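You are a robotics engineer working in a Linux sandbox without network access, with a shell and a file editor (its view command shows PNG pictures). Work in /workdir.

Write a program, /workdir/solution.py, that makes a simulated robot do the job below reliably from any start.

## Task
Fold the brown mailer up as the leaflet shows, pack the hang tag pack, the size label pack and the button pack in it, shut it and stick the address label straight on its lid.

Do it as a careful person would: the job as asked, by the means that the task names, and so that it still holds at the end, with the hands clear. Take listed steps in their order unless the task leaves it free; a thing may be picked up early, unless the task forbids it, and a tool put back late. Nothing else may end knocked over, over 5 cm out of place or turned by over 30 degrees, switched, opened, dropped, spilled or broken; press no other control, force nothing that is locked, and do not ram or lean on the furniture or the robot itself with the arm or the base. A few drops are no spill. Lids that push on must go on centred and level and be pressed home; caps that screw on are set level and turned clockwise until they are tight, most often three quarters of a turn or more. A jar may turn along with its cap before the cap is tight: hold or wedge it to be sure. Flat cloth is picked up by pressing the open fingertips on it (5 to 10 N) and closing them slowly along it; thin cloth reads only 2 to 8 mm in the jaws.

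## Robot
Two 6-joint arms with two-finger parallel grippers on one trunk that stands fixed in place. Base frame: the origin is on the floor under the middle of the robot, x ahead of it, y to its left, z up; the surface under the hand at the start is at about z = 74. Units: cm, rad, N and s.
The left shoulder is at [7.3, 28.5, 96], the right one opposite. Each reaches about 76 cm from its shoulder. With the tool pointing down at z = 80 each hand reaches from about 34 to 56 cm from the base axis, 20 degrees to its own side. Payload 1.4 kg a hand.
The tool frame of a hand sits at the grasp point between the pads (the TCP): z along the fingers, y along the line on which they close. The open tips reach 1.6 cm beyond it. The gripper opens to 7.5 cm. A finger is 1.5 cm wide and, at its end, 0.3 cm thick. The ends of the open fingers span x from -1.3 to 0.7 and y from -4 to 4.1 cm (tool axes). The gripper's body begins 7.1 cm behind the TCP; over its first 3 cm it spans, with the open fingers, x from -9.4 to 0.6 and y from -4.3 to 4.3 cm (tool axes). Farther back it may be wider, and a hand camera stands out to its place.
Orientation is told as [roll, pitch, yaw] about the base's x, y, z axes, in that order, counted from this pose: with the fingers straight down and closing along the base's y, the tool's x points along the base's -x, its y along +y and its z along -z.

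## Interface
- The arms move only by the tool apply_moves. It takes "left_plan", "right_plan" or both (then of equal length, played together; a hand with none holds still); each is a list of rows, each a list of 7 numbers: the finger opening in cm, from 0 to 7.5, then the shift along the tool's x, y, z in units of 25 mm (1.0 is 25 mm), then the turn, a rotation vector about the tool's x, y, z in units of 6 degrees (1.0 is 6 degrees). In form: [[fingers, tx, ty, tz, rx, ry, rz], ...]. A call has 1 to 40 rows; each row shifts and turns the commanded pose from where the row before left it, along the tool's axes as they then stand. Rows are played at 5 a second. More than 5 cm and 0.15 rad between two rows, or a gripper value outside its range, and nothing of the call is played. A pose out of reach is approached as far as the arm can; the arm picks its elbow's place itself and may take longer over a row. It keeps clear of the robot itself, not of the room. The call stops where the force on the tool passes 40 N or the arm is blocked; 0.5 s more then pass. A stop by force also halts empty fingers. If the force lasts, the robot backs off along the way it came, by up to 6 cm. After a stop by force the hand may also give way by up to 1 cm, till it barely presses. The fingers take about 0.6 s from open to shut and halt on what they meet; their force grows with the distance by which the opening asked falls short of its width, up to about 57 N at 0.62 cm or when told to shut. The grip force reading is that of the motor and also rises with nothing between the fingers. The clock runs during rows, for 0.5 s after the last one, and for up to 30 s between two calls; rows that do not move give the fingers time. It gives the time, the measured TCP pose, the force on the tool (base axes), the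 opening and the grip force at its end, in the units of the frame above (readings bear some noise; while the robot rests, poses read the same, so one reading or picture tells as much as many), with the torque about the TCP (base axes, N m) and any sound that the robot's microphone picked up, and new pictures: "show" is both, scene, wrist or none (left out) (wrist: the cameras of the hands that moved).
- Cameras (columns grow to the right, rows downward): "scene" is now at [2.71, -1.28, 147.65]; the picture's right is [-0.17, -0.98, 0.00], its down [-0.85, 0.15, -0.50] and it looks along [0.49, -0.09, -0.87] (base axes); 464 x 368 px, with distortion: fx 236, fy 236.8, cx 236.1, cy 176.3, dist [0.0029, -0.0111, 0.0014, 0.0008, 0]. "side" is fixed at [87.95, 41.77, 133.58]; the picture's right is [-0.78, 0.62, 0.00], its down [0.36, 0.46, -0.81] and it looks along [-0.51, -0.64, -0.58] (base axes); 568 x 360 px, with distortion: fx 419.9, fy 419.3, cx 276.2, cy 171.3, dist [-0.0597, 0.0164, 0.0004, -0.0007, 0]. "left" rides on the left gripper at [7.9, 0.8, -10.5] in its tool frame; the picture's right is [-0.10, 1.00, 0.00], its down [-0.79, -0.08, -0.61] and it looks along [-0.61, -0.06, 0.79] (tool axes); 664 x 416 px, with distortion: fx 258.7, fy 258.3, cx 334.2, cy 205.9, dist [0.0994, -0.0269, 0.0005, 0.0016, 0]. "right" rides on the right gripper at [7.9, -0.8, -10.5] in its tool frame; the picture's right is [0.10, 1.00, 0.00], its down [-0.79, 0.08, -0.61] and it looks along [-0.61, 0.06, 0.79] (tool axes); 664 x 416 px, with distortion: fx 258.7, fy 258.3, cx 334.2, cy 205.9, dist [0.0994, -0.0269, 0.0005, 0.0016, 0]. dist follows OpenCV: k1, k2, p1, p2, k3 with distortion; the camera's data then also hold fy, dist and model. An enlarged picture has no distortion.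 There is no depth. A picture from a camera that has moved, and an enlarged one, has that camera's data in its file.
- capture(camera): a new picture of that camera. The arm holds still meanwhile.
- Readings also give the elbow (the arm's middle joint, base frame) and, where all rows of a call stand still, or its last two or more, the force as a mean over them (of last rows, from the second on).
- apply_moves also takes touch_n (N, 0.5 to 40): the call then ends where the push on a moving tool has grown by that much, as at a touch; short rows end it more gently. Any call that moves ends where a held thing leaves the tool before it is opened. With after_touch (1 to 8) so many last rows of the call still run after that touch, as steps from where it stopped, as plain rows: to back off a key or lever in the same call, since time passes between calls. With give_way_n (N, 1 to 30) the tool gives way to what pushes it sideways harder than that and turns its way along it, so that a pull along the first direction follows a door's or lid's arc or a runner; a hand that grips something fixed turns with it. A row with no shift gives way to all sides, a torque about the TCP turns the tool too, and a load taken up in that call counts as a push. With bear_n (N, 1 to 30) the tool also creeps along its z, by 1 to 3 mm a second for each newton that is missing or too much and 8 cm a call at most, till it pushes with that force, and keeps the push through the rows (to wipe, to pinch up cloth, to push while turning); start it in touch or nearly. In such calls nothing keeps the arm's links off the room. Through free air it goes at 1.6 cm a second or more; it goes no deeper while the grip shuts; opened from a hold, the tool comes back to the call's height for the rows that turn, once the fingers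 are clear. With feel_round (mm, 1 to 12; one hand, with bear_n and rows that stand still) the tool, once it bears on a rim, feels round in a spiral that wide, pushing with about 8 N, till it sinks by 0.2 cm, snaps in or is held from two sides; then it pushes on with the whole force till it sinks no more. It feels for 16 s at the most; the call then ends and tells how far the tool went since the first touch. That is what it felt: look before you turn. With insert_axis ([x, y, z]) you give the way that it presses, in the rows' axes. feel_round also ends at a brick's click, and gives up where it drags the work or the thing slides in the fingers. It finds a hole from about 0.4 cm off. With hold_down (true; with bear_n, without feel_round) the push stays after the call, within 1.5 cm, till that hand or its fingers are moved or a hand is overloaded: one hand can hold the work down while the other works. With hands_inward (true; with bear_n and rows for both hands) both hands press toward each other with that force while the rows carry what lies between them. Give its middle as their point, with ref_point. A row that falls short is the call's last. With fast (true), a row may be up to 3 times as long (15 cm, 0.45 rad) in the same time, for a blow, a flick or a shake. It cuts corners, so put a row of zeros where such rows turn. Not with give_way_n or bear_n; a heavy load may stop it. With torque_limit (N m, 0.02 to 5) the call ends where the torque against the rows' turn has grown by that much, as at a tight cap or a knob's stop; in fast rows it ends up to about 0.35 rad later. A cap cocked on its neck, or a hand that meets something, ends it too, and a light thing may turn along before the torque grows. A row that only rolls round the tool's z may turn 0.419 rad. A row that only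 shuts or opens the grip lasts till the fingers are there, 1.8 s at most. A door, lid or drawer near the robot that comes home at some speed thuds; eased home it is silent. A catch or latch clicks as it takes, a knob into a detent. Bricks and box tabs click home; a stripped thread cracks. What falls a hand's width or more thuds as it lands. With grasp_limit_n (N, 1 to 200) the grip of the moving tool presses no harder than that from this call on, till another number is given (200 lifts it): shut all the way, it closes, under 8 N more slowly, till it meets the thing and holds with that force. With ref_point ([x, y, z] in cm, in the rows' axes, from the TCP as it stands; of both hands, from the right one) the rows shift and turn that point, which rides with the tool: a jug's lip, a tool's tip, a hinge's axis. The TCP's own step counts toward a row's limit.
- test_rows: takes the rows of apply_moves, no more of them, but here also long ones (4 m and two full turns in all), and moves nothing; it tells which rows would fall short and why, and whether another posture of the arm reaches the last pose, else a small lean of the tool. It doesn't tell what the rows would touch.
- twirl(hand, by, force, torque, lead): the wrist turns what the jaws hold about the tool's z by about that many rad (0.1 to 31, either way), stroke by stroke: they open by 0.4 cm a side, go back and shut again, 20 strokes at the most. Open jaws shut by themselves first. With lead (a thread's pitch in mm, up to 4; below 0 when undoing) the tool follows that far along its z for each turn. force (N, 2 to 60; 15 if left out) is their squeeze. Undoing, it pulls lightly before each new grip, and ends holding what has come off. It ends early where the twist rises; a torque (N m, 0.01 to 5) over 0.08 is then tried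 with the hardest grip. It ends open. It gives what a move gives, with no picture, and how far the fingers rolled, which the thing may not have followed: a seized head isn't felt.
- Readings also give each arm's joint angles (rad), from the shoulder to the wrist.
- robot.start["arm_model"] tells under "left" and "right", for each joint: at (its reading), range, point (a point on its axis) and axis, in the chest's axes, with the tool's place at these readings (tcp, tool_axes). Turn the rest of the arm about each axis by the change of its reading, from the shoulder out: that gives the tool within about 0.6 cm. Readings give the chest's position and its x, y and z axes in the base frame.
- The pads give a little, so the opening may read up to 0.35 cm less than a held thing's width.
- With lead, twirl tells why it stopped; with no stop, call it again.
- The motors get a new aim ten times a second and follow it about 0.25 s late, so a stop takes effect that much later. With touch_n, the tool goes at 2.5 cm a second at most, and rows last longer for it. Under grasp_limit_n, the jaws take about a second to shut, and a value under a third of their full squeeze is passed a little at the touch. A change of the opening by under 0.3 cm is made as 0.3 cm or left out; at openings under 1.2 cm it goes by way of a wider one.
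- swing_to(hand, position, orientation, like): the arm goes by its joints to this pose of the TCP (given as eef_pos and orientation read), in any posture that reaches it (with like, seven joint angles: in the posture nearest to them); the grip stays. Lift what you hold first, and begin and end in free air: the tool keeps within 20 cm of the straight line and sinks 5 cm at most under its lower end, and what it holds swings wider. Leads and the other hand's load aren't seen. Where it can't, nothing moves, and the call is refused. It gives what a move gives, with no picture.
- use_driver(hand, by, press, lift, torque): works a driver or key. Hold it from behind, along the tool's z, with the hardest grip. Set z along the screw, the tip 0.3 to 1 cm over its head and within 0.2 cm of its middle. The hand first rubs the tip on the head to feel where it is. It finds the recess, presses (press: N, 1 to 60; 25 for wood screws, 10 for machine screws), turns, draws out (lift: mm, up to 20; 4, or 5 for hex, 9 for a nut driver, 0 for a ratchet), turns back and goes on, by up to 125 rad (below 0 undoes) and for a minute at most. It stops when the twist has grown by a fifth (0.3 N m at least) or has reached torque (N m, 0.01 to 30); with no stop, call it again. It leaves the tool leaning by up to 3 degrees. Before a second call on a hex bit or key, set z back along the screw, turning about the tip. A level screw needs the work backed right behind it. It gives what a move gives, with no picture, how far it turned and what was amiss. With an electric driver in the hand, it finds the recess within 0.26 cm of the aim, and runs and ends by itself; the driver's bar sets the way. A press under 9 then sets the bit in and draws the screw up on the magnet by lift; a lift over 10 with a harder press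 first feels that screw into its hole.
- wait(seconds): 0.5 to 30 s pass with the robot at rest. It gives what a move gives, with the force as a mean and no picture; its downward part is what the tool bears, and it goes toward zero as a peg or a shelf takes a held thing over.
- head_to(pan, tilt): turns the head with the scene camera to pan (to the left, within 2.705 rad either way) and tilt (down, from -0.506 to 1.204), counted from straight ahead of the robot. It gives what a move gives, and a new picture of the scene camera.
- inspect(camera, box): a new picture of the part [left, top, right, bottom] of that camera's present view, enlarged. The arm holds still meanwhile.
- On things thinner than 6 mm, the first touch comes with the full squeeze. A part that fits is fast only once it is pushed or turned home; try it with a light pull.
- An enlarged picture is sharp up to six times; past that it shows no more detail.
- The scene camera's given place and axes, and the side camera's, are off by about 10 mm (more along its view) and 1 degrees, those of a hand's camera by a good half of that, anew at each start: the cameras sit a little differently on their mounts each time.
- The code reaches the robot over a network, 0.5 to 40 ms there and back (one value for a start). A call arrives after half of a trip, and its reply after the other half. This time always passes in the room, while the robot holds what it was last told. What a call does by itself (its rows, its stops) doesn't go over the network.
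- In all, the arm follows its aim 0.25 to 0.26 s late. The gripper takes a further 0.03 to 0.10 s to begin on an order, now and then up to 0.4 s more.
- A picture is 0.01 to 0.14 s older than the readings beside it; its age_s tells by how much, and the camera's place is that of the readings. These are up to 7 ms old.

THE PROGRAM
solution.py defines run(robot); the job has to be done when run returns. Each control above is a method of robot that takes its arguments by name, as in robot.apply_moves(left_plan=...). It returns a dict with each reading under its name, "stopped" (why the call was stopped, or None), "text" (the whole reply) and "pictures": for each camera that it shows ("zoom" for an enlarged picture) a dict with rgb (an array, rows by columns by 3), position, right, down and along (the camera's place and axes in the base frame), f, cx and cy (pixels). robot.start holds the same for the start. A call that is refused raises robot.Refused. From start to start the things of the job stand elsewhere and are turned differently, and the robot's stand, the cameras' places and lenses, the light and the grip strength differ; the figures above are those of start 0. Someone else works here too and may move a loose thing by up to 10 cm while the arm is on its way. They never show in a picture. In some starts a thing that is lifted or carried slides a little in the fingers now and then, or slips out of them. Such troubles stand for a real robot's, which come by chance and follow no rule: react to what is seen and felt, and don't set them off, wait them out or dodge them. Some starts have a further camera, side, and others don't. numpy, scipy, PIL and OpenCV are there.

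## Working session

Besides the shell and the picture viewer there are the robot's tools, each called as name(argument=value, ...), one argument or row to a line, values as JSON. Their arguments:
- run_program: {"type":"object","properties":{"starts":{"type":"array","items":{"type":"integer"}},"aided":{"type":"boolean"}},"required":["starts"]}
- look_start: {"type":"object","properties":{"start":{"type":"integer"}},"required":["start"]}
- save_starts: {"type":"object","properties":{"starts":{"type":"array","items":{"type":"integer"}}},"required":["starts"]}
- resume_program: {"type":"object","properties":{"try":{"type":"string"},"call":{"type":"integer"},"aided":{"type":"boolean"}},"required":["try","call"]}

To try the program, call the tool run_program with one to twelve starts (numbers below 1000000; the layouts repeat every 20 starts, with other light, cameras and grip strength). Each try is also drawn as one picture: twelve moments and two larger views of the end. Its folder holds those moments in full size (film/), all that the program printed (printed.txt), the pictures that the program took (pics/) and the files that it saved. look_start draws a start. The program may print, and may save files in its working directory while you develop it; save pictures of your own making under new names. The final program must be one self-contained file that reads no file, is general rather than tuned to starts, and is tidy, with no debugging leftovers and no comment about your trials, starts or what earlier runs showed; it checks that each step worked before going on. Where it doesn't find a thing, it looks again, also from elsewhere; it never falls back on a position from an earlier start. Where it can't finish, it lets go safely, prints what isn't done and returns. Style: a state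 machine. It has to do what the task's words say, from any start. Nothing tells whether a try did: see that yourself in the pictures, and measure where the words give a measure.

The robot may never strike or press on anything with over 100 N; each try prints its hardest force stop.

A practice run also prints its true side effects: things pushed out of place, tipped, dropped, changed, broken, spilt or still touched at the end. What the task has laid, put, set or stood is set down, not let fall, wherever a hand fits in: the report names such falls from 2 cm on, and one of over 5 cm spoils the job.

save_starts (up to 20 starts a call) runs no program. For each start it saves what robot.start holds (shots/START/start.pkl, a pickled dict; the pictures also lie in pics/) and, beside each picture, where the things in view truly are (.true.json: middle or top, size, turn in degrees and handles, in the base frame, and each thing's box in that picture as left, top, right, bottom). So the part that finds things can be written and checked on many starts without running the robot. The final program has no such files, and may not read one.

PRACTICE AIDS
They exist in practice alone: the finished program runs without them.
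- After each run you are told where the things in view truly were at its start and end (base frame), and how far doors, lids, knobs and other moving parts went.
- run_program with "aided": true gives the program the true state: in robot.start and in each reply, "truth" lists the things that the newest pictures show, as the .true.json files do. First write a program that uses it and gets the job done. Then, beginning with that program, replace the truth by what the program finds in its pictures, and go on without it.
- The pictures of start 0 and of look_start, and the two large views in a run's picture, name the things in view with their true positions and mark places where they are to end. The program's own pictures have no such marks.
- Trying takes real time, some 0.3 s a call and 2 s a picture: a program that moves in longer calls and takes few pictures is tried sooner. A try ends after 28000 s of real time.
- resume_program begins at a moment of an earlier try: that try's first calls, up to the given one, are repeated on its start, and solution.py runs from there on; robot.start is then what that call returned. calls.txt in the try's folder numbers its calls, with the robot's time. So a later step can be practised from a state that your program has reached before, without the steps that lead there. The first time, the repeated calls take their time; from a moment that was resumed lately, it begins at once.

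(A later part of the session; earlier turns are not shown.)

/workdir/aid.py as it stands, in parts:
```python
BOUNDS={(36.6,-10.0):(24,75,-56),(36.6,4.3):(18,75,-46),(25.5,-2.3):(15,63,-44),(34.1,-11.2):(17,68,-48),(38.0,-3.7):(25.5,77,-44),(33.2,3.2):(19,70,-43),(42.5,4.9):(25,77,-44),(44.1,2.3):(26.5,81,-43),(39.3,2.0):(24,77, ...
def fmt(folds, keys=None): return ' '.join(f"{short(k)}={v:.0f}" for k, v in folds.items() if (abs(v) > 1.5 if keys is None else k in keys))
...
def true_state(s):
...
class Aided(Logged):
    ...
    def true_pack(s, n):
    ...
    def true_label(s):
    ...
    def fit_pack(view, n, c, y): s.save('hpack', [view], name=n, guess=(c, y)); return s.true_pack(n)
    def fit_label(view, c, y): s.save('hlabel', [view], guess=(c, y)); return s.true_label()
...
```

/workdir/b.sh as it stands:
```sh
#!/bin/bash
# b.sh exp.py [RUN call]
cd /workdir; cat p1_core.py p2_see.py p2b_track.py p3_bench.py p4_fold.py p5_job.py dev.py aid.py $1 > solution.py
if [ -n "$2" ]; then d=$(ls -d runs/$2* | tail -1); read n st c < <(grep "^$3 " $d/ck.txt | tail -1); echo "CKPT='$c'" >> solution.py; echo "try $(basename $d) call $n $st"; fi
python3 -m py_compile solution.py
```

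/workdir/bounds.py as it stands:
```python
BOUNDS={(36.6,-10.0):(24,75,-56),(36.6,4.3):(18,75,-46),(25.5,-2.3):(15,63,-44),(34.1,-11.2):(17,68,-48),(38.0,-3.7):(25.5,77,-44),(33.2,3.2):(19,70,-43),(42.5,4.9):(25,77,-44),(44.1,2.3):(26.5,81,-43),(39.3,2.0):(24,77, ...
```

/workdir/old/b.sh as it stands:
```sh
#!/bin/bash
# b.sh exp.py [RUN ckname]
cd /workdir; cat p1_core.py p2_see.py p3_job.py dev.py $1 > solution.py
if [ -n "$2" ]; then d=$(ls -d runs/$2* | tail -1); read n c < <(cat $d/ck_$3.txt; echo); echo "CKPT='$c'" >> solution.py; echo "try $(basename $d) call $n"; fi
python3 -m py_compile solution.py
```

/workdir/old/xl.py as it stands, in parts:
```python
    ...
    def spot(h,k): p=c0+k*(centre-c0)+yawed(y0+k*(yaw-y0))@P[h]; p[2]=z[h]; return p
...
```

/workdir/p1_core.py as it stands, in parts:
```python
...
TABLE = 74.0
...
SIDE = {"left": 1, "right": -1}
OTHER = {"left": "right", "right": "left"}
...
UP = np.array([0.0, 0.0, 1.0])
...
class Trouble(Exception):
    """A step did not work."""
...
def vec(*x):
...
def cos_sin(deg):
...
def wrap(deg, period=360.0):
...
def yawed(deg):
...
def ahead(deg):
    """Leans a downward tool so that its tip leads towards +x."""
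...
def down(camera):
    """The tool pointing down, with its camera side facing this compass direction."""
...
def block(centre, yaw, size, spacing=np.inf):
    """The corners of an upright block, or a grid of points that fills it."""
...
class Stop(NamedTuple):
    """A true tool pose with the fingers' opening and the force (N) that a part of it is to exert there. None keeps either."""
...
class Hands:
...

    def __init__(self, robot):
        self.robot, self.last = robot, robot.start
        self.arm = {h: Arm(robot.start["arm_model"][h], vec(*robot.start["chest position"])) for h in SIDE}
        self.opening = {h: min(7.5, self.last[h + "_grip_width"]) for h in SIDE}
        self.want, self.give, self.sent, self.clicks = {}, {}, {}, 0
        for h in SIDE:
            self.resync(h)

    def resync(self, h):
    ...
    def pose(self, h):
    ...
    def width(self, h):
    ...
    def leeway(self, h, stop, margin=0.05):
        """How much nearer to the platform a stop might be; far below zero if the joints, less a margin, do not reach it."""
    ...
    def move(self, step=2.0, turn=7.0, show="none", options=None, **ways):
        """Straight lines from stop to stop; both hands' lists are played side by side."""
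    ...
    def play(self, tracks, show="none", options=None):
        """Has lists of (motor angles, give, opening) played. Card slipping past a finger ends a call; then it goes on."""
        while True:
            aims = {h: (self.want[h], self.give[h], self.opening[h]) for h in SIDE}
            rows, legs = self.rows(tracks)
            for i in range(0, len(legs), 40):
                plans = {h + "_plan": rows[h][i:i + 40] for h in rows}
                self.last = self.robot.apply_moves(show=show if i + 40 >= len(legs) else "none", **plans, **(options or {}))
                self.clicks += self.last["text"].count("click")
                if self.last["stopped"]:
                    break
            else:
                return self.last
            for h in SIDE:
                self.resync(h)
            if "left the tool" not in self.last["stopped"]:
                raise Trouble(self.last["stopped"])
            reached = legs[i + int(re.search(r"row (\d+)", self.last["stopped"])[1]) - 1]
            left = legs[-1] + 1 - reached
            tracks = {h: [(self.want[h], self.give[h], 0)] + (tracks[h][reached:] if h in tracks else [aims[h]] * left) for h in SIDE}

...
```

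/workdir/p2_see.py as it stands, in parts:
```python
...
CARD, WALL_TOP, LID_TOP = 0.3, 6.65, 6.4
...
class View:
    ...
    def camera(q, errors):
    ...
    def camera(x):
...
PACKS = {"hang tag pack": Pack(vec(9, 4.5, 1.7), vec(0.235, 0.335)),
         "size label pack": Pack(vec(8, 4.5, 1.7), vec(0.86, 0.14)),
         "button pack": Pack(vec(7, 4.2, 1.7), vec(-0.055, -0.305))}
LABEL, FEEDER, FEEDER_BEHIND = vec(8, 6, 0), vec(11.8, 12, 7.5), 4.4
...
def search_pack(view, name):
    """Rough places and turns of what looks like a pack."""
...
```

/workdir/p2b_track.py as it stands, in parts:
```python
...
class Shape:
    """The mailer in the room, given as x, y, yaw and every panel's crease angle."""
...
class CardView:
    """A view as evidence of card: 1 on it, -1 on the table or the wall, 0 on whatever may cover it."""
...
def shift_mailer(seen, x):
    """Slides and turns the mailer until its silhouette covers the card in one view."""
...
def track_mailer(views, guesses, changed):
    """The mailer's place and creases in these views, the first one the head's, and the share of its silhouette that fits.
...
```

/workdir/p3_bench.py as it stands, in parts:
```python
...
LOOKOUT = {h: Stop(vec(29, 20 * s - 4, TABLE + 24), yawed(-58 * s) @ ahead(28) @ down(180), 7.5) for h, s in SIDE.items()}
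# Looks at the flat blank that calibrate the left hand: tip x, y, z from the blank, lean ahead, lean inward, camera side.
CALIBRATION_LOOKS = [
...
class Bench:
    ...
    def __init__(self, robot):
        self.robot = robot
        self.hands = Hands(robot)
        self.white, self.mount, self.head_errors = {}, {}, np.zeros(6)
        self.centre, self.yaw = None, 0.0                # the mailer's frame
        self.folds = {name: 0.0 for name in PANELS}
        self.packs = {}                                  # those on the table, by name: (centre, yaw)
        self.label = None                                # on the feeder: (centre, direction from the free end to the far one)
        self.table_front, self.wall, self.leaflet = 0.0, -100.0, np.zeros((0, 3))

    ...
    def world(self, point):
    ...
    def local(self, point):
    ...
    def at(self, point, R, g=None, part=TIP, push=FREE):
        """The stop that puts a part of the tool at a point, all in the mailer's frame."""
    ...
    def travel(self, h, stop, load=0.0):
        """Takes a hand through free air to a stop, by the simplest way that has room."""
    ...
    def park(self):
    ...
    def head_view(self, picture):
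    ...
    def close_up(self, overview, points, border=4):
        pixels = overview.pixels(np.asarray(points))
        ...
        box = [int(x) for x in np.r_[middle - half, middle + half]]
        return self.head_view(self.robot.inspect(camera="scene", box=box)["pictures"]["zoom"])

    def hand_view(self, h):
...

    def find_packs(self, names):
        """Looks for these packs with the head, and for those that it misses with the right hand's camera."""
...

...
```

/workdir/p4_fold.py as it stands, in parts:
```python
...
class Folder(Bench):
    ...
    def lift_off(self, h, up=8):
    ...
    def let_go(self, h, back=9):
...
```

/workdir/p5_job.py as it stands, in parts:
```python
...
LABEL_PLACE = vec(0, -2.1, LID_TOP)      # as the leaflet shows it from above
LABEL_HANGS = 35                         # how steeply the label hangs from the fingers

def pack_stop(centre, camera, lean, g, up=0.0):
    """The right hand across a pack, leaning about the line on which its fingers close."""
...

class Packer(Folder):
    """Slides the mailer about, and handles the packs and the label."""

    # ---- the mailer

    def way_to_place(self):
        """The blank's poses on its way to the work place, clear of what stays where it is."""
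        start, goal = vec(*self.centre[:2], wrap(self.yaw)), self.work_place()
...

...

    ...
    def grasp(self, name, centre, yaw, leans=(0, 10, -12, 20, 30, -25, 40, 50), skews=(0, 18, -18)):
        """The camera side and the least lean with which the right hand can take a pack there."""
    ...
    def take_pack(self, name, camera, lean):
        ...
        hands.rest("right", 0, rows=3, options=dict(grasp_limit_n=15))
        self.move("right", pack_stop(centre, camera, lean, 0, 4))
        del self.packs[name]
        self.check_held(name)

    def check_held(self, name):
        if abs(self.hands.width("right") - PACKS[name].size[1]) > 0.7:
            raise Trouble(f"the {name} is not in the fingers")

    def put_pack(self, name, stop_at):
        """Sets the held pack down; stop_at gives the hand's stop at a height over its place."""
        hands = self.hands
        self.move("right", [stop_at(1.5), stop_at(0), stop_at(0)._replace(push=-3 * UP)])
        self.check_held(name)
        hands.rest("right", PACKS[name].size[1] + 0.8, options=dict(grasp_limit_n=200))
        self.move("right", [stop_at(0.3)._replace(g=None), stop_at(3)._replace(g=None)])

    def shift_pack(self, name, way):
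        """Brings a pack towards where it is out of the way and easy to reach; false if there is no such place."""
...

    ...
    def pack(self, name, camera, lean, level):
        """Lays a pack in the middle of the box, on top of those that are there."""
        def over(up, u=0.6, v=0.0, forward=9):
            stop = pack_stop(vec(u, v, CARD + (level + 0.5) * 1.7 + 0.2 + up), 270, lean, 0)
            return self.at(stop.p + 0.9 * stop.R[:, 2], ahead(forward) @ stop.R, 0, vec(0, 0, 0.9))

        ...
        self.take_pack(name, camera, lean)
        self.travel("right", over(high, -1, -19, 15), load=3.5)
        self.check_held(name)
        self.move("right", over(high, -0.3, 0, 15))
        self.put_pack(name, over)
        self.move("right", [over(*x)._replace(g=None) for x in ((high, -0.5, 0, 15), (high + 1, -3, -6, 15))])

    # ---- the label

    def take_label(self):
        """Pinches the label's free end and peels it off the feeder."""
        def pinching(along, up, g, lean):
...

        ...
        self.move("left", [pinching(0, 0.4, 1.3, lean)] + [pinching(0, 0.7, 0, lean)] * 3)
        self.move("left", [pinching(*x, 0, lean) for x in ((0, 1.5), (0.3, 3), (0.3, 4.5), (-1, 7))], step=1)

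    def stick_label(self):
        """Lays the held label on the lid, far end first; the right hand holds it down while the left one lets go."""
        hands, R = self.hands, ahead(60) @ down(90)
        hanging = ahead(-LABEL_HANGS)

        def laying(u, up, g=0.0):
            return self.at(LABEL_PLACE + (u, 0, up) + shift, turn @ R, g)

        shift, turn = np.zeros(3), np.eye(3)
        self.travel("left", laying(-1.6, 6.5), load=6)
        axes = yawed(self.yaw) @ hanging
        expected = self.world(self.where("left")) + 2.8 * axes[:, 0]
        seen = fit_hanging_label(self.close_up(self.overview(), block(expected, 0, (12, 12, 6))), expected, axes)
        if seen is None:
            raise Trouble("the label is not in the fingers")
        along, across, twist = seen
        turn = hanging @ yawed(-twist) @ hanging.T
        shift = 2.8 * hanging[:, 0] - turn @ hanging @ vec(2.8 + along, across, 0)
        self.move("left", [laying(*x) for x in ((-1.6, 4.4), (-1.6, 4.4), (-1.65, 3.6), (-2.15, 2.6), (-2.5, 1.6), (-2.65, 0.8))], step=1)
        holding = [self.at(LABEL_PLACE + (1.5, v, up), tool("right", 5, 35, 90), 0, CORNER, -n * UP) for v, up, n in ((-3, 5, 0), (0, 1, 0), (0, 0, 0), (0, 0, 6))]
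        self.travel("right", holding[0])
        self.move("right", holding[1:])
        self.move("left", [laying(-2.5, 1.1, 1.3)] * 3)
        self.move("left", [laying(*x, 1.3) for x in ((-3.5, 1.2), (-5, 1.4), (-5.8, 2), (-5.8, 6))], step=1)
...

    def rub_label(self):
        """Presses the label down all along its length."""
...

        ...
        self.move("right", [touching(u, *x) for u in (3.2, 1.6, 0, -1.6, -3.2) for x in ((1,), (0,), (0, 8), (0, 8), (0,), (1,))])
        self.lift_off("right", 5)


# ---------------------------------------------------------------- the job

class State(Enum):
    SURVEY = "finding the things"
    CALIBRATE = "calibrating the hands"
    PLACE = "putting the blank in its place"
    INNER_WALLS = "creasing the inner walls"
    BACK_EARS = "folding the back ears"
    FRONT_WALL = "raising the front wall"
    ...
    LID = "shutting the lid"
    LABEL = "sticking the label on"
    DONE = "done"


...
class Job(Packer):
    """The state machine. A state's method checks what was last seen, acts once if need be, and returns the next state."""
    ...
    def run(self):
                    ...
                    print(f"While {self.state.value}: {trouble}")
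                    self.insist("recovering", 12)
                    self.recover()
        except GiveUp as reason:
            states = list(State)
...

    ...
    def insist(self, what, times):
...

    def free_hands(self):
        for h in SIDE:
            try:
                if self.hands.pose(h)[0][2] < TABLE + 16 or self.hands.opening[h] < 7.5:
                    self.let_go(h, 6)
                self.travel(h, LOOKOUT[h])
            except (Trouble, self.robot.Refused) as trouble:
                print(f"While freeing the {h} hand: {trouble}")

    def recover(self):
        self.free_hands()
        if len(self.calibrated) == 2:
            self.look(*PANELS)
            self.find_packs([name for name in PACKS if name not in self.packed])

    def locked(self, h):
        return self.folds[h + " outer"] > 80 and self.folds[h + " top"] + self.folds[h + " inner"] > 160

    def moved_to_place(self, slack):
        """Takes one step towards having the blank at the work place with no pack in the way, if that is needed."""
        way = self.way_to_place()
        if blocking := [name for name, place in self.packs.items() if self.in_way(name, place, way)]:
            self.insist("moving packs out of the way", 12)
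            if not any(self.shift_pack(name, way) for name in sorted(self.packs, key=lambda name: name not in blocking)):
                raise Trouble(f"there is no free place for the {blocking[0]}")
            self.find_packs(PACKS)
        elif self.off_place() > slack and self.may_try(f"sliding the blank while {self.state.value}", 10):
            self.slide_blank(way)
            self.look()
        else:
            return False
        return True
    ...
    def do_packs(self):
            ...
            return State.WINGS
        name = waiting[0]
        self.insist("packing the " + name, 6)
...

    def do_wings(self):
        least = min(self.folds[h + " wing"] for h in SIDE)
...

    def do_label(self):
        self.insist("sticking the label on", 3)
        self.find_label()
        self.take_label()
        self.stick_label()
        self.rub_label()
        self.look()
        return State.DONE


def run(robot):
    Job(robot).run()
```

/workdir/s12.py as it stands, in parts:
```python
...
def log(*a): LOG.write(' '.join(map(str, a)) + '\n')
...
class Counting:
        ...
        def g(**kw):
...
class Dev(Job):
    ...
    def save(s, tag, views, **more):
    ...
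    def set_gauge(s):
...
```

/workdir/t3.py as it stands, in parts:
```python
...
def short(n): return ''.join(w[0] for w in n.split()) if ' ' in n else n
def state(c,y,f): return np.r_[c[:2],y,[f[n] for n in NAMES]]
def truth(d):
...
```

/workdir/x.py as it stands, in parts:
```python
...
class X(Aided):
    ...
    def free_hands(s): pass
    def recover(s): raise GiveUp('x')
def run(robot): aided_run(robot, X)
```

```bash
cd /workdir && python3 - <<'E'
s=open('p3_bench.py').read()
a=s.index("    def find_packs(self, names):")
s=s[:a]+'''    def spot(self, search, fit, h=None):
        """The first of a search's finds that an exact fit bears out, in the view of a hand or in close-ups from the head."""
        view = self.hand_view(h) if h else self.overview()
        for rough in search(view):
            if found := fit(view if h else self.close_up(view, block(*rough, (14, 14, 2))), *rough):
                return found

    def find_packs(self, names):
        """Looks for these packs with the head, and for those that it misses with the right hand's camera."""
        self.park()
        self.packs = {name: place for name, place in self.packs.items() if name not in names}
        for stop in [None] + PACK_LOOKS:
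            for name in [name for name in names if name not in self.packs]:
                if stop:
                    self.travel("right", stop)
                if found := self.spot(lambda view: search_pack(view, name), lambda view, *rough: fit_pack(view, name, *rough), stop and "right"):
                    self.packs[name] = found

    def find_label(self):
        """Looks for the label on its feeder with the head, and if need be with the left hand's camera."""
        self.park()
        for stop in [None] + LABEL_LOOKS:
            if stop:
                self.travel("left", stop)
            if found := self.spot(search_label, fit_label, stop and "left"):
                self.label = found
                return
        raise Trouble("the label is not in view")

    def locked(self, h):
        return self.folds[h + " outer"] > 80 and self.folds[h + " top"] + self.folds[h + " inner"] > 160

    def loose_creases(self):
        """All creases but those that a finished side wall holds."""
        fixed = [name for h in SIDE if self.locked(h) for name in ("front", "back", *(f"{h} {part}" for part in IN_SIDE_WALL))]
        return [name for name in NAMES if name not in fixed]

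    def look(self, *changed):
        """Measures the mailer's place and creases from three sides; the changed creases may stand at any angle. Gives the head's view."""
        for h in SIDE:
            self.travel(h, LOOKOUT[h])
        guesses = [np.r_[self.centre[:2], self.yaw, [self.folds[name] for name in NAMES]]]
        if self.last_seen is not None and abs(self.last_seen - guesses[0]).max() > 5:
            guesses.append(self.last_seen)
        overview = self.overview()
        extent = np.vstack([Shape(x).corners for x in guesses + [shift_mailer(CardView(overview), guesses[0])]])
        views = [self.close_up(overview, extent, 10)] + [self.hand_view(h) for h in SIDE]
        x, share = track_mailer(views, guesses, changed)
        if share < 0.8:
            x, share = max((x, share), track_mailer(views, guesses, [*changed, *self.loose_creases()]), key=lambda fit: fit[1])
        if share < 0.55:
            raise Trouble("the mailer is not clearly seen")
        self.last_seen, self.centre, self.yaw, self.folds = x, vec(*x[:2], TABLE), x[2], dict(zip(NAMES, x[3:]))
        for h in filter(self.locked, SIDE):
            self.folds.update({f"{h} {part}": angle for part, angle in IN_SIDE_WALL.items()}, front=89)
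        return views[0]
'''
s=s.replace('''# Looks at the flat blank''','''PACK_LOOKS = [Stop(vec(x, y, TABLE + 24), ahead(lean) @ down(180), 7.5) for x, y, lean in ((27, -28, 0), (36, -24, 25), (30, -6, 15))]
LABEL_LOOKS = [Stop(vec(x, y, TABLE + 22), ahead(20) @ down(180), 7.5) for x, y in ((38, 24), (30, 14))]
IN_SIDE_WALL = {"front ear": 89.5, "back ear": 89.5, "outer": 89.5, "top": 82, "inner": 98}
# Looks at the flat blank''',1)
s=s.replace('''        self.packs = {}                                  # those''','''        self.last_seen = None                            # both, as the last look found them
        self.packs = {}                                  # those''')
s=s.replace('''        return self.head_view(self.robot.inspect(''','''        return self.head_view(self.robot.inspect(''')
open('p3_bench.py','w').write(s)

s=open('p1_core.py').read()
s=s.replace("self.want, self.give, self.sent, self.clicks = {}, {}, {}, 0","self.want, self.give, self.sent, self.clicks, self.moved_last = {}, {}, {}, 0, \"right\"")
s=s.replace('''then it goes on."""
        while True:''','''then it goes on."""
        self.moved_last = next(iter(tracks))
        while True:''')
open('p1_core.py','w').write(s)

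s=open('p5_job.py').read()
s=s.replace('''    """Slides the mailer about, and handles the packs and the label."""
''','''    """Slides the mailer about, and handles the packs and the label."""

    def __init__(self, robot):
        super().__init__(robot)
        self.held = {}                   # by hand: a thing's name, and the stop at which it was taken
''')
s=s.replace('''        self.move("right", pack_stop(centre, camera, lean, 0, 4))
        del self.packs[name]
        self.check_held(name)

    def check_held(self, name):
        if abs(self.hands.width("right") - PACKS[name].size[1]) > 0.7:
            raise''','''        self.held["right"] = name, pack_stop(centre, camera, lean, 0)
        del self.packs[name]
        self.check_held(name)
        self.move("right", pack_stop(centre, camera, lean, 0, 4))
        self.check_held(name)

    def check_held(self, name):
        if abs(self.hands.width("right") - PACKS[name].size[1]) > 0.7:
            del self.held["right"]
            raise''')
s=s.replace('''        self.move("right", [stop_at(1.5), stop_at(0), stop_at(0)._replace(push=-3 * UP)])
        self.check_held(name)
''','''        self.move("right", [stop_at(1.5), stop_at(0.5), stop_at(0), stop_at(0)._replace(push=-3 * UP)])
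        self.check_held(name)
        del self.held["right"]
''')
s=s.replace('''    def shift_pack(self, name, way):''','''    def put_pack_back(self):
        """Sets the held pack down where it was taken."""
        name, stop = self.held["right"]
        self.check_held(name)
        self.travel("right", stop._replace(p=stop.p + 4 * UP), load=3.5)
        self.put_pack(name, lambda up: stop._replace(p=stop.p + up * UP))

    def shift_pack(self, name, way):''')
s=s.replace('''            stop = pack_stop(vec(u, v, CARD + (level + 0.5) * 1.7 + 0.2 + up), 270, lean, 0)''','''            stop = pack_stop(stack_place(level) + (u, v, 0.2 + up), 270, lean, 0)''').replace("def over(up, u=0.6, v=0.0, forward=9)","def over(up, u=0.0, v=0.0, forward=9)")
s=s.replace("over(high, -1, -19, 15)","over(high, -1.6, -19, 15)").replace("over(high, -0.3, 0, 15)","over(high, -0.9, 0, 15)").replace("((high, -0.5, 0, 15), (high + 1, -3, -6, 15))","((high, -1.1, 0, 15), (high + 1, -3.6, -6, 15))")
s=s.replace('''class Packer(Folder):''','''def stack_place(level):
    """The middle of a pack in the box, with so many under it."""
    return vec(0.6, 0, CARD + (level + 0.5) * 1.7)


class Packer(Folder):''')
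s=s.replace('''    # ---- the label
''','''    def in_box(self, view, name, level):
        """Whether a pack is seen lying on top of the others, clear of where the lid's flaps go."""
        place = self.world(stack_place(level))
        for shift, turn in product(((0, 0, 0), (0, 2.5, 0), (0, -2.5, 0), (2, 0, 0), (-2, 0, 0)), (90, 60, 120)):
            if found := fit_pack(view, name, place + shift, self.yaw + turn):
                return (abs(self.local(block(*found, PACKS[name].size))) < (5.9, 8.2, LID_TOP)).all()
        return False

    # ---- the label
''')
s=s.replace('''        self.move("left", [pinching(*x, 0, lean) for x in ((0, 1.5)''','''        self.held["left"] = "label", pinching(0, 0.7, 0, lean)
        self.move("left", [pinching(*x, 0, lean) for x in ((0, 1.5)''')
s=s.replace('''        if seen is None:
            raise Trouble("the label is not in the fingers")
        along, across, twist = seen''','''        if seen is None:
            self.find_label()
            del self.held["left"]
            raise Trouble("the label is still on the feeder")
        across, twist = seen''').replace("vec(2.8 + along, across, 0)","vec(2.8, across, 0)")
s=s.replace('''        self.move("left", [laying(-2.5, 1.1, 1.3)] * 3)''','''        del self.held["left"]
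        self.move("left", [laying(-2.5, 1.1, 1.3)] * 3)''')
s=s.replace('''        self.lift_off("right", 5)


# ---''','''        self.lift_off("right", 5)

    def label_on_lid(self, view):
        """The label's distance from its place on the lid and its turn, if it is seen there."""
        place = self.world(LABEL_PLACE)
        for shift in ((0, 0, 0), (0, 2, 0), (0, -2, 0), (2, 0, 0), (-2, 0, 0)):
            if found := fit_label(view, place + shift, self.yaw):
                return np.linalg.norm((found[0] - place)[:2]), wrap(found[1] - self.yaw)


# ---''')
s=s.replace('''    LABEL = "sticking the label on"
''','''    LABEL = "sticking the label on"
    RUB = "pressing the label down"
''')
s=s.replace('''                    self.insist("recovering", 12)
                    self.recover()
''','''                    self.recover()
''')
a=s.index("    def free_hands(self):"); b=s.index("    def moved_to_place")
s=s[:a]+'''    def free_hands(self):
        """Takes both hands off the work, the one that held it down last. A held pack is set down, and a held label kept."""
        hands = self.hands
        for h in (hands.moved_last, OTHER[hands.moved_last]):
            try:
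                if h == "right" and h in self.held:
                    self.lift_off(h, 3)
                    self.put_pack_back()
                if h in self.held:
                    self.travel(h, LOOKOUT[h]._replace(g=0), load=6)
                    continue
                if hands.pose(h)[0][2] < TABLE + 16 or hands.opening[h] < 7.5:
                    self.let_go(h, 6)
                self.travel(h, LOOKOUT[h])
            except (Trouble, self.robot.Refused) as trouble:
                print(f"While freeing the {h} hand: {trouble}")

    def recover(self):
        """Frees the hands and looks at everything afresh."""
        while True:
            self.insist("recovering", 15)
            self.free_hands()
            try:
                if len(self.calibrated) == 2:
                    self.look(*self.loose_creases())
                    self.find_packs([name for name in PACKS if name not in self.packed])
                return
            except (Trouble, self.robot.Refused) as trouble:
                print(f"While looking again: {trouble}")

'''+s[b:]
a=s.index("        name = waiting[0]"); b=s.index("    def do_wings")
s=s[:a]+'''        name, level = waiting[0], len(self.packed)
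        self.insist("packing the " + name, 6)
        self.find_packs(waiting)
        if name in self.packs and np.linalg.norm(self.local(self.packs[name][0])[:2]) > 9:
            found = self.grasp(name, *self.packs[name], (0, 10, -12, 20))
            if not found:
                self.shift_pack(name, self.way_to_place()[-1:])
                return State.PACKS
            self.pack(name, *found, level)
        if self.in_box(self.look(), name, level):
            self.packed.append(name)
            self.packs.pop(name, None)
        return State.PACKS

'''+s[b:]
a=s.index("    def do_label(self):"); b=s.index("def run(robot)")
s=s[:a]+'''    def do_label(self):
        self.insist("sticking the label on", 4)
        if "left" not in self.held:
            if self.tries["sticking the label on"] > 1 and self.label_on_lid(self.look()):
                return State.RUB
            self.find_label()
            self.take_label()
        self.stick_label()
        return State.RUB

    def do_rub(self):
        self.insist("pressing the label down", 3)
        self.rub_label()
        seen = self.label_on_lid(self.look("lid"))
        if seen is None:
            raise Trouble("the label is not seen on the lid")
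        print(f"The label lies {seen[0]:.1f} cm from its place, turned by {seen[1]:.0f} degrees; the lid is at {self.folds['lid']:.0f} degrees.")
        return State.DONE if self.folds["lid"] > 86 else State.RUB


'''+s[b:]
open('p5_job.py','w').write(s)
s=open('p3_bench.py').read()
s=s.replace('''        for h in SIDE:
            self.travel(h, LOOKOUT[h])
        guesses''','''        for h in SIDE:
            self.travel(h, LOOKOUT[h]._replace(g=None if h in self.held else 7.5))
        guesses''')
s=s.replace('''        self.table_front, self.wall, self.leaflet = 0.0''','''        self.held = {}                                   # by hand: a thing's name, and the stop at which it was taken
        self.table_front, self.wall, self.leaflet = 0.0''')
open('p3_bench.py','w').write(s)
s=open('p5_job.py').read()
s=s.replace('''
    def __init__(self, robot):
        super().__init__(robot)
        self.held = {}                   # by hand: a thing's name, and the stop at which it was taken
''','')
open('p5_job.py','w').write(s)
E
cat >> aid.py <<'E'
class Checked(Logged):
    def find_bounds(s):
        Job.find_bounds(s); s.set_gauge(); s.robot.inspect(camera='scene', box=[150, 20, 330, 140])
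        log('gauge', s.gauge, 'bounds', s.table_front, s.wall, s.leaflet[:, 0].min(), BOUNDS[min(BOUNDS, key=lambda k: np.linalg.norm(s.gauge[0][:2] - k))])
    calibrate_hand = Aided.calibrate_hand; true_pack = Aided.true_pack; true_label = Aided.true_label
    def find_packs(s, names):
        Job.find_packs(s, names); o = []
        for n in names:
            p, t = s.packs.get(n), s.true_pack(n)
            o.append(short(n) + (' MISSING' if p is None else f' {p[0][:2].round(0)} {p[1]:.0f}') + ('' if p is not None and t is not None and np.linalg.norm(p[0] - t[0]) < .6 else f' TRUE {t}'))
        log('   packs', *o)
    def find_label(s):
        Job.find_label(s); log('   label', s.label, s.true_label())
    def look(s, *changed):
        s.robot.truth.clear(); before = s.centre, s.yaw, dict(s.folds); G = globals(); real = G['track_mailer']; got = []
        def spy(views, guesses, ch): r = real(views, guesses, ch); got.append((views, guesses, r)); return r
        G['track_mailer'] = spy
        try: return Job.look(s, *changed)
        finally:
            G['track_mailer'] = real
            if got:
                s.save('look', got[0][0], centre=before[0], yaw=before[1], folds=before[2], guesses=got[0][1], changed=changed, packs=dict(s.packs), packed=list(s.packed), label=s.label, state=s.state.name)
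                c, y, folds, tilt = true_state(s); bad = [f'{short(k)}={s.folds[k]:.0f}/{v:.0f}' for k, v in folds.items() if abs(s.folds[k] - v) > 6]
                if c is not None and (np.linalg.norm(c - s.centre) > .45 or abs(wrap(y - s.yaw)) > 1.5): bad.append(f'{c[:2].round(1)} {y:.0f}')
                log(f'  LOOK {s.robot.n} t={s.robot.t:.0f}', s.centre[:2].round(1), '%.0f' % s.yaw, f'TILT {tilt}' if tilt else '', '| pred', fmt(before[2], changed[:4]), '|', fmt({**s.folds, **folds}), '| share', *['%.2f' % g[2][1] for g in got], *(['WRONG'] + bad if bad else []))
def checked_run(robot, cls=None):
    s = (cls or Checked)(robot); G = globals(); real = dict(G)
    def fit_hanging_label(view, expected, axes):
        s.save('hang', [view], expected=expected, axes=axes); r = real['fit_hanging_label'](view, expected, axes); log('   hang', r, expected, s.true_label()); return r
    G.update(fit_hanging_label=fit_hanging_label, print=lambda *a: log('PRINT', *a))
    try: s.run()
    except Exception: log(traceback.format_exc())
    t = s.robot.truth.get('address label'); m = s.robot.truth.get('brown mailer')
    if t and m: log('label in box frame', (vec(*t['centre']) - vec(*m['centre'][:2], 74)) @ yawed(m['yaw'] + 90), wrap(t['yaw'] - m['yaw']), t['tilt'])
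    log('END', s.state.name, s.robot.n, s.robot.t)
E
cat dry.py lg.py; cat x.py | head -20
```

```text
from off import *
from bounds import BOUNDS
import traceback
class Fake:
    class Refused(Exception): pass
    def __init__(s,n): s.start=start(n); s.n=0; s.rows=0; s.held=None
    def reply(s):
        H=s.job.hands; r=dict(s.start); r.update(text='click click',stopped=None)
        for h in SIDE:
            p,R=H.arm[h].chain(H.want[h])[:2]
            r[h+'_eef_pos']=p; r[h+'_orientation']=Rotation.from_matrix(R@down(180).T).as_euler('xyz'); r[h+'_joint angles']=np.insert(H.want[h],2,0); r[h+'_grip_width']=max(H.opening[h],s.held or 0)
        s.n+=1; return r
    def apply_moves(s,**k): s.rows+=len(k.get('left_plan') or k['right_plan']); return s.reply()
    def swing_to(s,**k): return s.reply()
class Dry(Job):
    def __init__(s,n):
        r=Fake(n%20); r.job=s; Job.__init__(s,r); T={}; seed=n; n%=20
        for f in glob.glob(f'shots/{n}/pics/*.true.json'): T.update({t['name']:t for t in json.load(open(f))['things']})
        t=T['brown mailer']; s.centre=vec(*t['centre'][:2],74); s.yaw=t['yaw']+90
        s.packs={k:(vec(*T[k]['centre']),T[k]['yaw']) for k in PACKS}; s.label=vec(*T['address label']['centre']),T['address label']['yaw']+90
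        f,l,w=BOUNDS[tuple(t['centre'][:2])]; s.table_front,s.wall,s.leaflet=f,w,np.linspace((l,-25,0),(l,25,0),40); s.state=State.PLACE; s.notes=[]
        if seed>=20:
            rg=np.random.default_rng(seed); s.packs={}
            for k in PACKS:
                while True:
                    c=vec(rg.uniform(max(22,f+5),min(l-4,70)),rg.uniform(w+6.5,-13),74.8); y=rg.uniform(-180,180)
                    if blank_gap(vec(*s.centre[:2],s.yaw),block(c,y,PACKS[k].size,1.5))>1.5 and all(np.linalg.norm(c-o[0])>10.5 for o in s.packs.values()): break
                s.packs[k]=c,y
            s.first=dict(s.packs)
        sol=s.hands.solve
        def solve(h,p,R,seed):
            q,miss=s.hands.arm[h].solve(p,R,seed)
            if miss>0.15: s.note(f'miss {h} {miss:.1f}',1)
            return sol(h,p,R,seed)
        s.hands.solve=solve
        play=s.hands.play
        def pl(tracks,*a):
            for h,t in tracks.items():
                pr=min(s.hands.arm[h].platform_room(a_[0]+a_[1]) for a_ in t)
                if pr<2: s.note(f'PLAT {h} {pr:.1f}',1)
                j=max(np.abs(b[0]-a_[0]).max() for a_,b in zip(t,t[1:]))
                if j>0.6 and sys._getframe(1).f_code.co_name=='move': s.note(f'jump {h} {j:.1f}',1)
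            return play(tracks,*a)
        s.hands.play=pl
        sw=s.hands.swing
        def swing(h,route,g):
            st=s.hands.want[h]; legs=[np.linspace(a,b,12)[1:] for a,b in zip([st]+route,route)]
            c=s.clearance(h,np.vstack(legs),g,s.obstacles()); c0=s.clearance(h,[st],g,s.obstacles()); c1=s.clearance(h,route[-1:],g,s.obstacles())
            if c<0.3: s.note(f'tight {h} {c:.1f} (start {c0:.1f} end {c1:.1f})',1)
            return sw(h,route,g)
        s.hands.swing=swing
    def note(s,t,k=0):
        names=[f.name for f in traceback.extract_stack() if f.filename[:2] in('p4','p5') and f.name not in('run',)]
        t='/'.join(names[1:3] or names)+' '+t
        if not s.notes or s.notes[-1][:len(t)-4]!=t[:-4]: s.notes.append(t)
    def look(s,*c):
        for h in SIDE: s.travel(h,LOOKOUT[h])
    def find_packs(s,n): s.park()
    def find_label(s): s.park()
    def hand_view(s,h): pass
    def overview(s): pass
    def close_up(s,*a): pass
    def check_held(s,n): pass
    def slide_blank(s,way): s.note(f'slide {way[0]} -> {way[-1]}'); Job.slide_blank(s,way)
    def shift_pack(s,n,way): r=Job.shift_pack(s,n,way); s.note(f'shift {n[:4]} {r} {s.packs[n][0][:2].round()}'); return r
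    def draw_pack_in(s,n):
        r=Job.draw_pack_in(s,n); c,y=s.packs[n]
        if r: d=(s.hands.goal('right')[0]+s.hands.goal('right')[1]@TIP-c)*(1,1,0); s.packs[n]=c+7*unit(d),y; s.note('drawn')
        return r
    def recover(s): raise GiveUp('trouble')
import off
off.fit_pack=lambda v,n,c,y:(c,y); off.fit_label=lambda v,c,y:(c,y); off.fit_hanging_label=lambda *a:(0,0,0)
for n in map(int,sys.argv[1:]):
    t=time.process_time(); j=Dry(n); j.run(); print('==',n,j.state.name,j.centre,'calls',j.robot.n,'rows',j.robot.rows,'cpu %.0f'%(time.process_time()-t))
    if j.state.name!='DONE': print(getattr(j,'first',''),j.packs,j.wall,j.table_front)
    print('    ','; '.join(k.replace('moved_to_place ','') for k in Counter(j.notes) if not any(w in k for w in ('crease_outer_wall/press_on tight','do_outer_walls tight','hold_back_up tight','do_side_walls tight','do_lid tight','slide ['))))
import sys,glob,re
# lg.py run [from to]  -> compact log
for d in sorted(glob.glob(f'/workdir/runs/{sys.argv[1]}*')):
    print('=====',d.split('/')[-1]); lo,hi=(int(sys.argv[2]),int(sys.argv[3])) if len(sys.argv)>3 else (0,1e9); last={}; n=0; cur=''
    for l in open(d+'/log.txt'):
        l=re.sub(r'np\.float64|array','',l.rstrip()); l=re.sub(r' +',' ',l)
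        m=re.match(r'(?:-| LOOK| STOP| SOUND| SHORT) (\d+)',l); n=int(m[1]) if m else n
        if l.startswith(' LOOK'):
            a,b,c,h=l.split('|'); f=dict(x.split('=') for x in c.split()); ch=' '.join(f'{k}={v}' for k,v in f.items() if abs(int(v)-int(last.get(k,0)))>1 or k+'=' in b); last.update(f)
            hid=[k.split('=')[0] for k in b.split()[1:] if k.split('=')[0] in h.split()]
            l=re.sub(r' LOOK \d+ t=\d+','',a)+('('+b[6:].strip()+') ' if b[6:].strip() else '')+ch+(' hid '+' '.join(hid) if hid else '')
            if lo<=n<=hi: print(cur,'=>',l)
            cur=''; continue
        if not lo<=n<=hi or l.startswith((' pack','gauge',' label (')): continue
        if l.startswith('- '): cur+=l[1:]; continue
        if cur: print(cur); cur=''
        print(l[:230])
TESTROWS = 0
class X(Aided):
    def raise_front(s):
        for P in ((-3, 7, 0), (-3, 5, 0), (-3, 7, 1), (-2.4, 7, 0)):
            for v, skew in ((3.5, 25), (-3.5, 25), (3.5, 12), (-3.5, 12)):
                s.trial(v, skew, *P)
            s.look()
            while s.moved_to_place(2): pass
        raise GiveUp('x')
    def trial(self, v, skew, mid, limit, mode):
        h, out, R, crease, length = 'right', vec(-1, 0, 0), leftward(skew) @ down(270), (-5.67, v), 6.18
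        hands = self.hands; axis, press, inward = np.cross(out, UP), -13 * UP, -out
        def heel(g): return vec(0.6, -np.sign(R[:, 1] @ out) * g / 2, 1.6)
        def stand(lean, g, push=FREE, up=0.0, asked=None): return self.at(foot + up * UP, rot(axis * np.radians(lean)) @ R, asked or g, heel(g), push)
        def footing(): return vec(*self.where(h, heel(hands.width(h)))[:2], CARD)
        T = []
        def st(t):
            g = hands.width(h); self.robot.truth.clear(); self.robot.capture(camera='right'); c, y, f, _ = true_state(self); A, B = self.where(h, heel(g)), self.where(h, heel(-g))
            T.append(f"{t} A{A[0]:.2f} dz{B[2] - A[2]:.2f} g{g:.2f} gf{hands.last['right_grasp_force']:.0f} F{f.get('front')} d{self.local(c)[0] if c is not None else 99:.1f}"); return c, y
        foot = vec(*crease, CARD) - 0.92 * out
```

```bash
cd /workdir && python3 - <<'E'
s=open('dry.py').read()
s=s.replace("off.fit_hanging_label=lambda *a:(0,0,0)","off.fit_hanging_label=lambda *a:(0,0)")
s=s.replace("    def check_held(s,n): pass","    def check_held(s,n): pass\n    def in_box(s,*a): return True\n    def label_on_lid(s,v): return 0,0")
s=s.replace("import off\n","import off\noff.print=lambda *a: 'label lies' in str(a) or print(*a)\n")
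open('dry.py','w').write(s)
s=open('lg.py').read()
s=s.replace("hid=[k.split('=')[0] for k in b.split()[1:] if k.split('=')[0] in h.split()]","hid=[]; sh=h.split()[1:]; ch+=' '+' '.join(sh) if len(sh)>1 or float(sh[0])<.85 else ''")
s=s.replace("l.startswith((' pack','gauge',' label ('))","(l.startswith(' packs') and 'TRUE' not in l and 'MISS' not in l) or l.startswith(' label (')")
open('lg.py','w').write(s)
E
(OMP_NUM_THREADS=1 python3 dry.py 2 0 9 13 17 > v/d1.txt & OMP_NUM_THREADS=1 python3 dry.py 10 11 14 18 7 > v/d2.txt; wait); cut -c1-420 v/d1.txt v/d2.txt
```

```text
== 2 DONE [39.5 -4.5 74. ] calls 377 rows 2181 cpu 7
     raise_front/stroke PLAT right 1.8; fold_front_ear PLAT right 1.6; fold_front_ear PLAT left 1.6; pack/take_pack tight right 0.2 (start 5.8 end 1.9); pack/take_pack PLAT right 1.9; pack PLAT right 1.9; take_label PLAT left 1.5; stick_label PLAT left 0.1
== 0 DONE [39.5 -4.5 74. ] calls 392 rows 2229 cpu 6
     set_front PLAT right 1.9; stick_label PLAT left 0.1
== 9 DONE [39.5 -4.5 74. ] calls 418 rows 2354 cpu 6
     moved_to_place/<genexpr> shift size True [ 28. -34.]; moved_to_place/<genexpr> shift butt True [ 54. -23.]; set_front PLAT right 1.9; stick_label PLAT left 0.1
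== 13 DONE [39.5 -4.5 74. ] calls 430 rows 2390 cpu 7
     moved_to_place/<genexpr> PLAT right 1.7; moved_to_place/<genexpr> shift hang True [ 28. -34.]; moved_to_place/<genexpr> shift size True [ 53. -34.]; moved_to_place/<genexpr> shift butt True [ 53. -23.]; set_front PLAT right 1.9; pack/take_pack PLAT right 1.8; stick_label PLAT left 0.1
== 17 DONE [39.5 -4.5 74. ] calls 418 rows 2327 cpu 7
     moved_to_place/<genexpr> shift hang True [ 54. -23.]; moved_to_place/<genexpr> PLAT right 1.7; moved_to_place/<genexpr> shift butt True [ 28. -34.]; set_front PLAT right 1.9; pack/take_pack PLAT right 1.8; stick_label PLAT left 0.1
== 10 DONE [39.5 -4.5 74. ] calls 418 rows 2344 cpu 7
     moved_to_place/<genexpr> shift hang True [ 53. -23.]; moved_to_place/<genexpr> shift butt True [ 35. -34.]; stick_label PLAT left 0.1
== 11 DONE [39.5 -4.5 74. ] calls 467 rows 2625 cpu 10
     moved_to_place/<genexpr> shift hang True [ 54. -34.]; moved_to_place/<genexpr> shift butt True [ 30. -34.]; moved_to_place/slide_blank PLAT left 0.6; set_front PLAT right 1.9; do_packs shift size True [ 54. -34.]; stick_label PLAT left 0.1
== 14 DONE [39.5 -4.5 74. ] calls 404 rows 2302 cpu 8
     do_packs shift size True [ 54. -24.]; stick_label PLAT left 0.1
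== 18 DONE [39.5 -4.5 74. ] calls 418 rows 2347 cpu 7
     moved_to_place/<genexpr> shift size True [ 28. -34.]; set_front PLAT right 1.9; do_packs shift butt True [ 54. -34.]; stick_label PLAT left 0.1
== 7 DONE [39.5 -4.5 74. ] calls 418 rows 2355 cpu 7
     moved_to_place/<genexpr> shift size True [ 32. -34.]; moved_to_place/<genexpr> shift butt True [ 43. -35.]; set_front PLAT right 1.9; stick_label PLAT left 0.1
```

```bash
cd /workdir && python3 - <<'E'
s=open('p5_job.py').read()
a=s.index("        hands, R = self.hands, ahead(60) @ down(90)"); b=s.index("        axes = yawed(self.yaw) @ hanging")
s=s[:a]+'''        def laying(u, up, g=0.0):
            return self.at(LABEL_PLACE + (u, 0, up) + shift, turn @ ahead(lean) @ down(90), g)

        def sloping(angle, up=0.0):
            c, s = cos_sin(angle)
            return laying(4.05 - 6.8 * c, 6.8 * s + up)

        shift, turn = np.zeros(3), np.eye(3)
        for lean in (60, 57, 54, 51, 48):
            if self.hands.leeway("left", laying(-5.8, 2)) > 0.5:
                break
        slope = 90 - lean + LABEL_DROOP
        hanging = ahead(-slope)
        self.travel("left", sloping(slope, 2.6), load=6)
'''+s[b:]
s=s.replace('''[laying(*x) for x in ((-1.6, 4.4), (-1.6, 4.4), (-1.65, 3.6), (-2.15, 2.6), (-2.5, 1.6), (-2.65, 0.8))], step=1)''','''[sloping(slope, 0.5)] * 2 + [sloping(angle) for angle in np.linspace(slope - 3, 7, 4)], step=1)''')
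s=s.replace("LABEL_HANGS = 35                         # how steeply the label hangs from the fingers","LABEL_DROOP = 5                          # by how much the label hangs more steeply than the fingers that hold it")
open('p5_job.py','w').write(s)
E
OMP_NUM_THREADS=1 python3 dry.py 14; cat > x.py <<'E'
TESTROWS = 0
def run(robot): checked_run(robot)
E
./b.sh x.py
```

```text
== 14 DONE [39.5 -4.5 74. ] calls 404 rows 2302 cpu 8
     do_packs shift size True [ 54. -24.]; stick_label PLAT left 1.3; stick_label tight left 0.1 (start 0.2 end 10.2)
```

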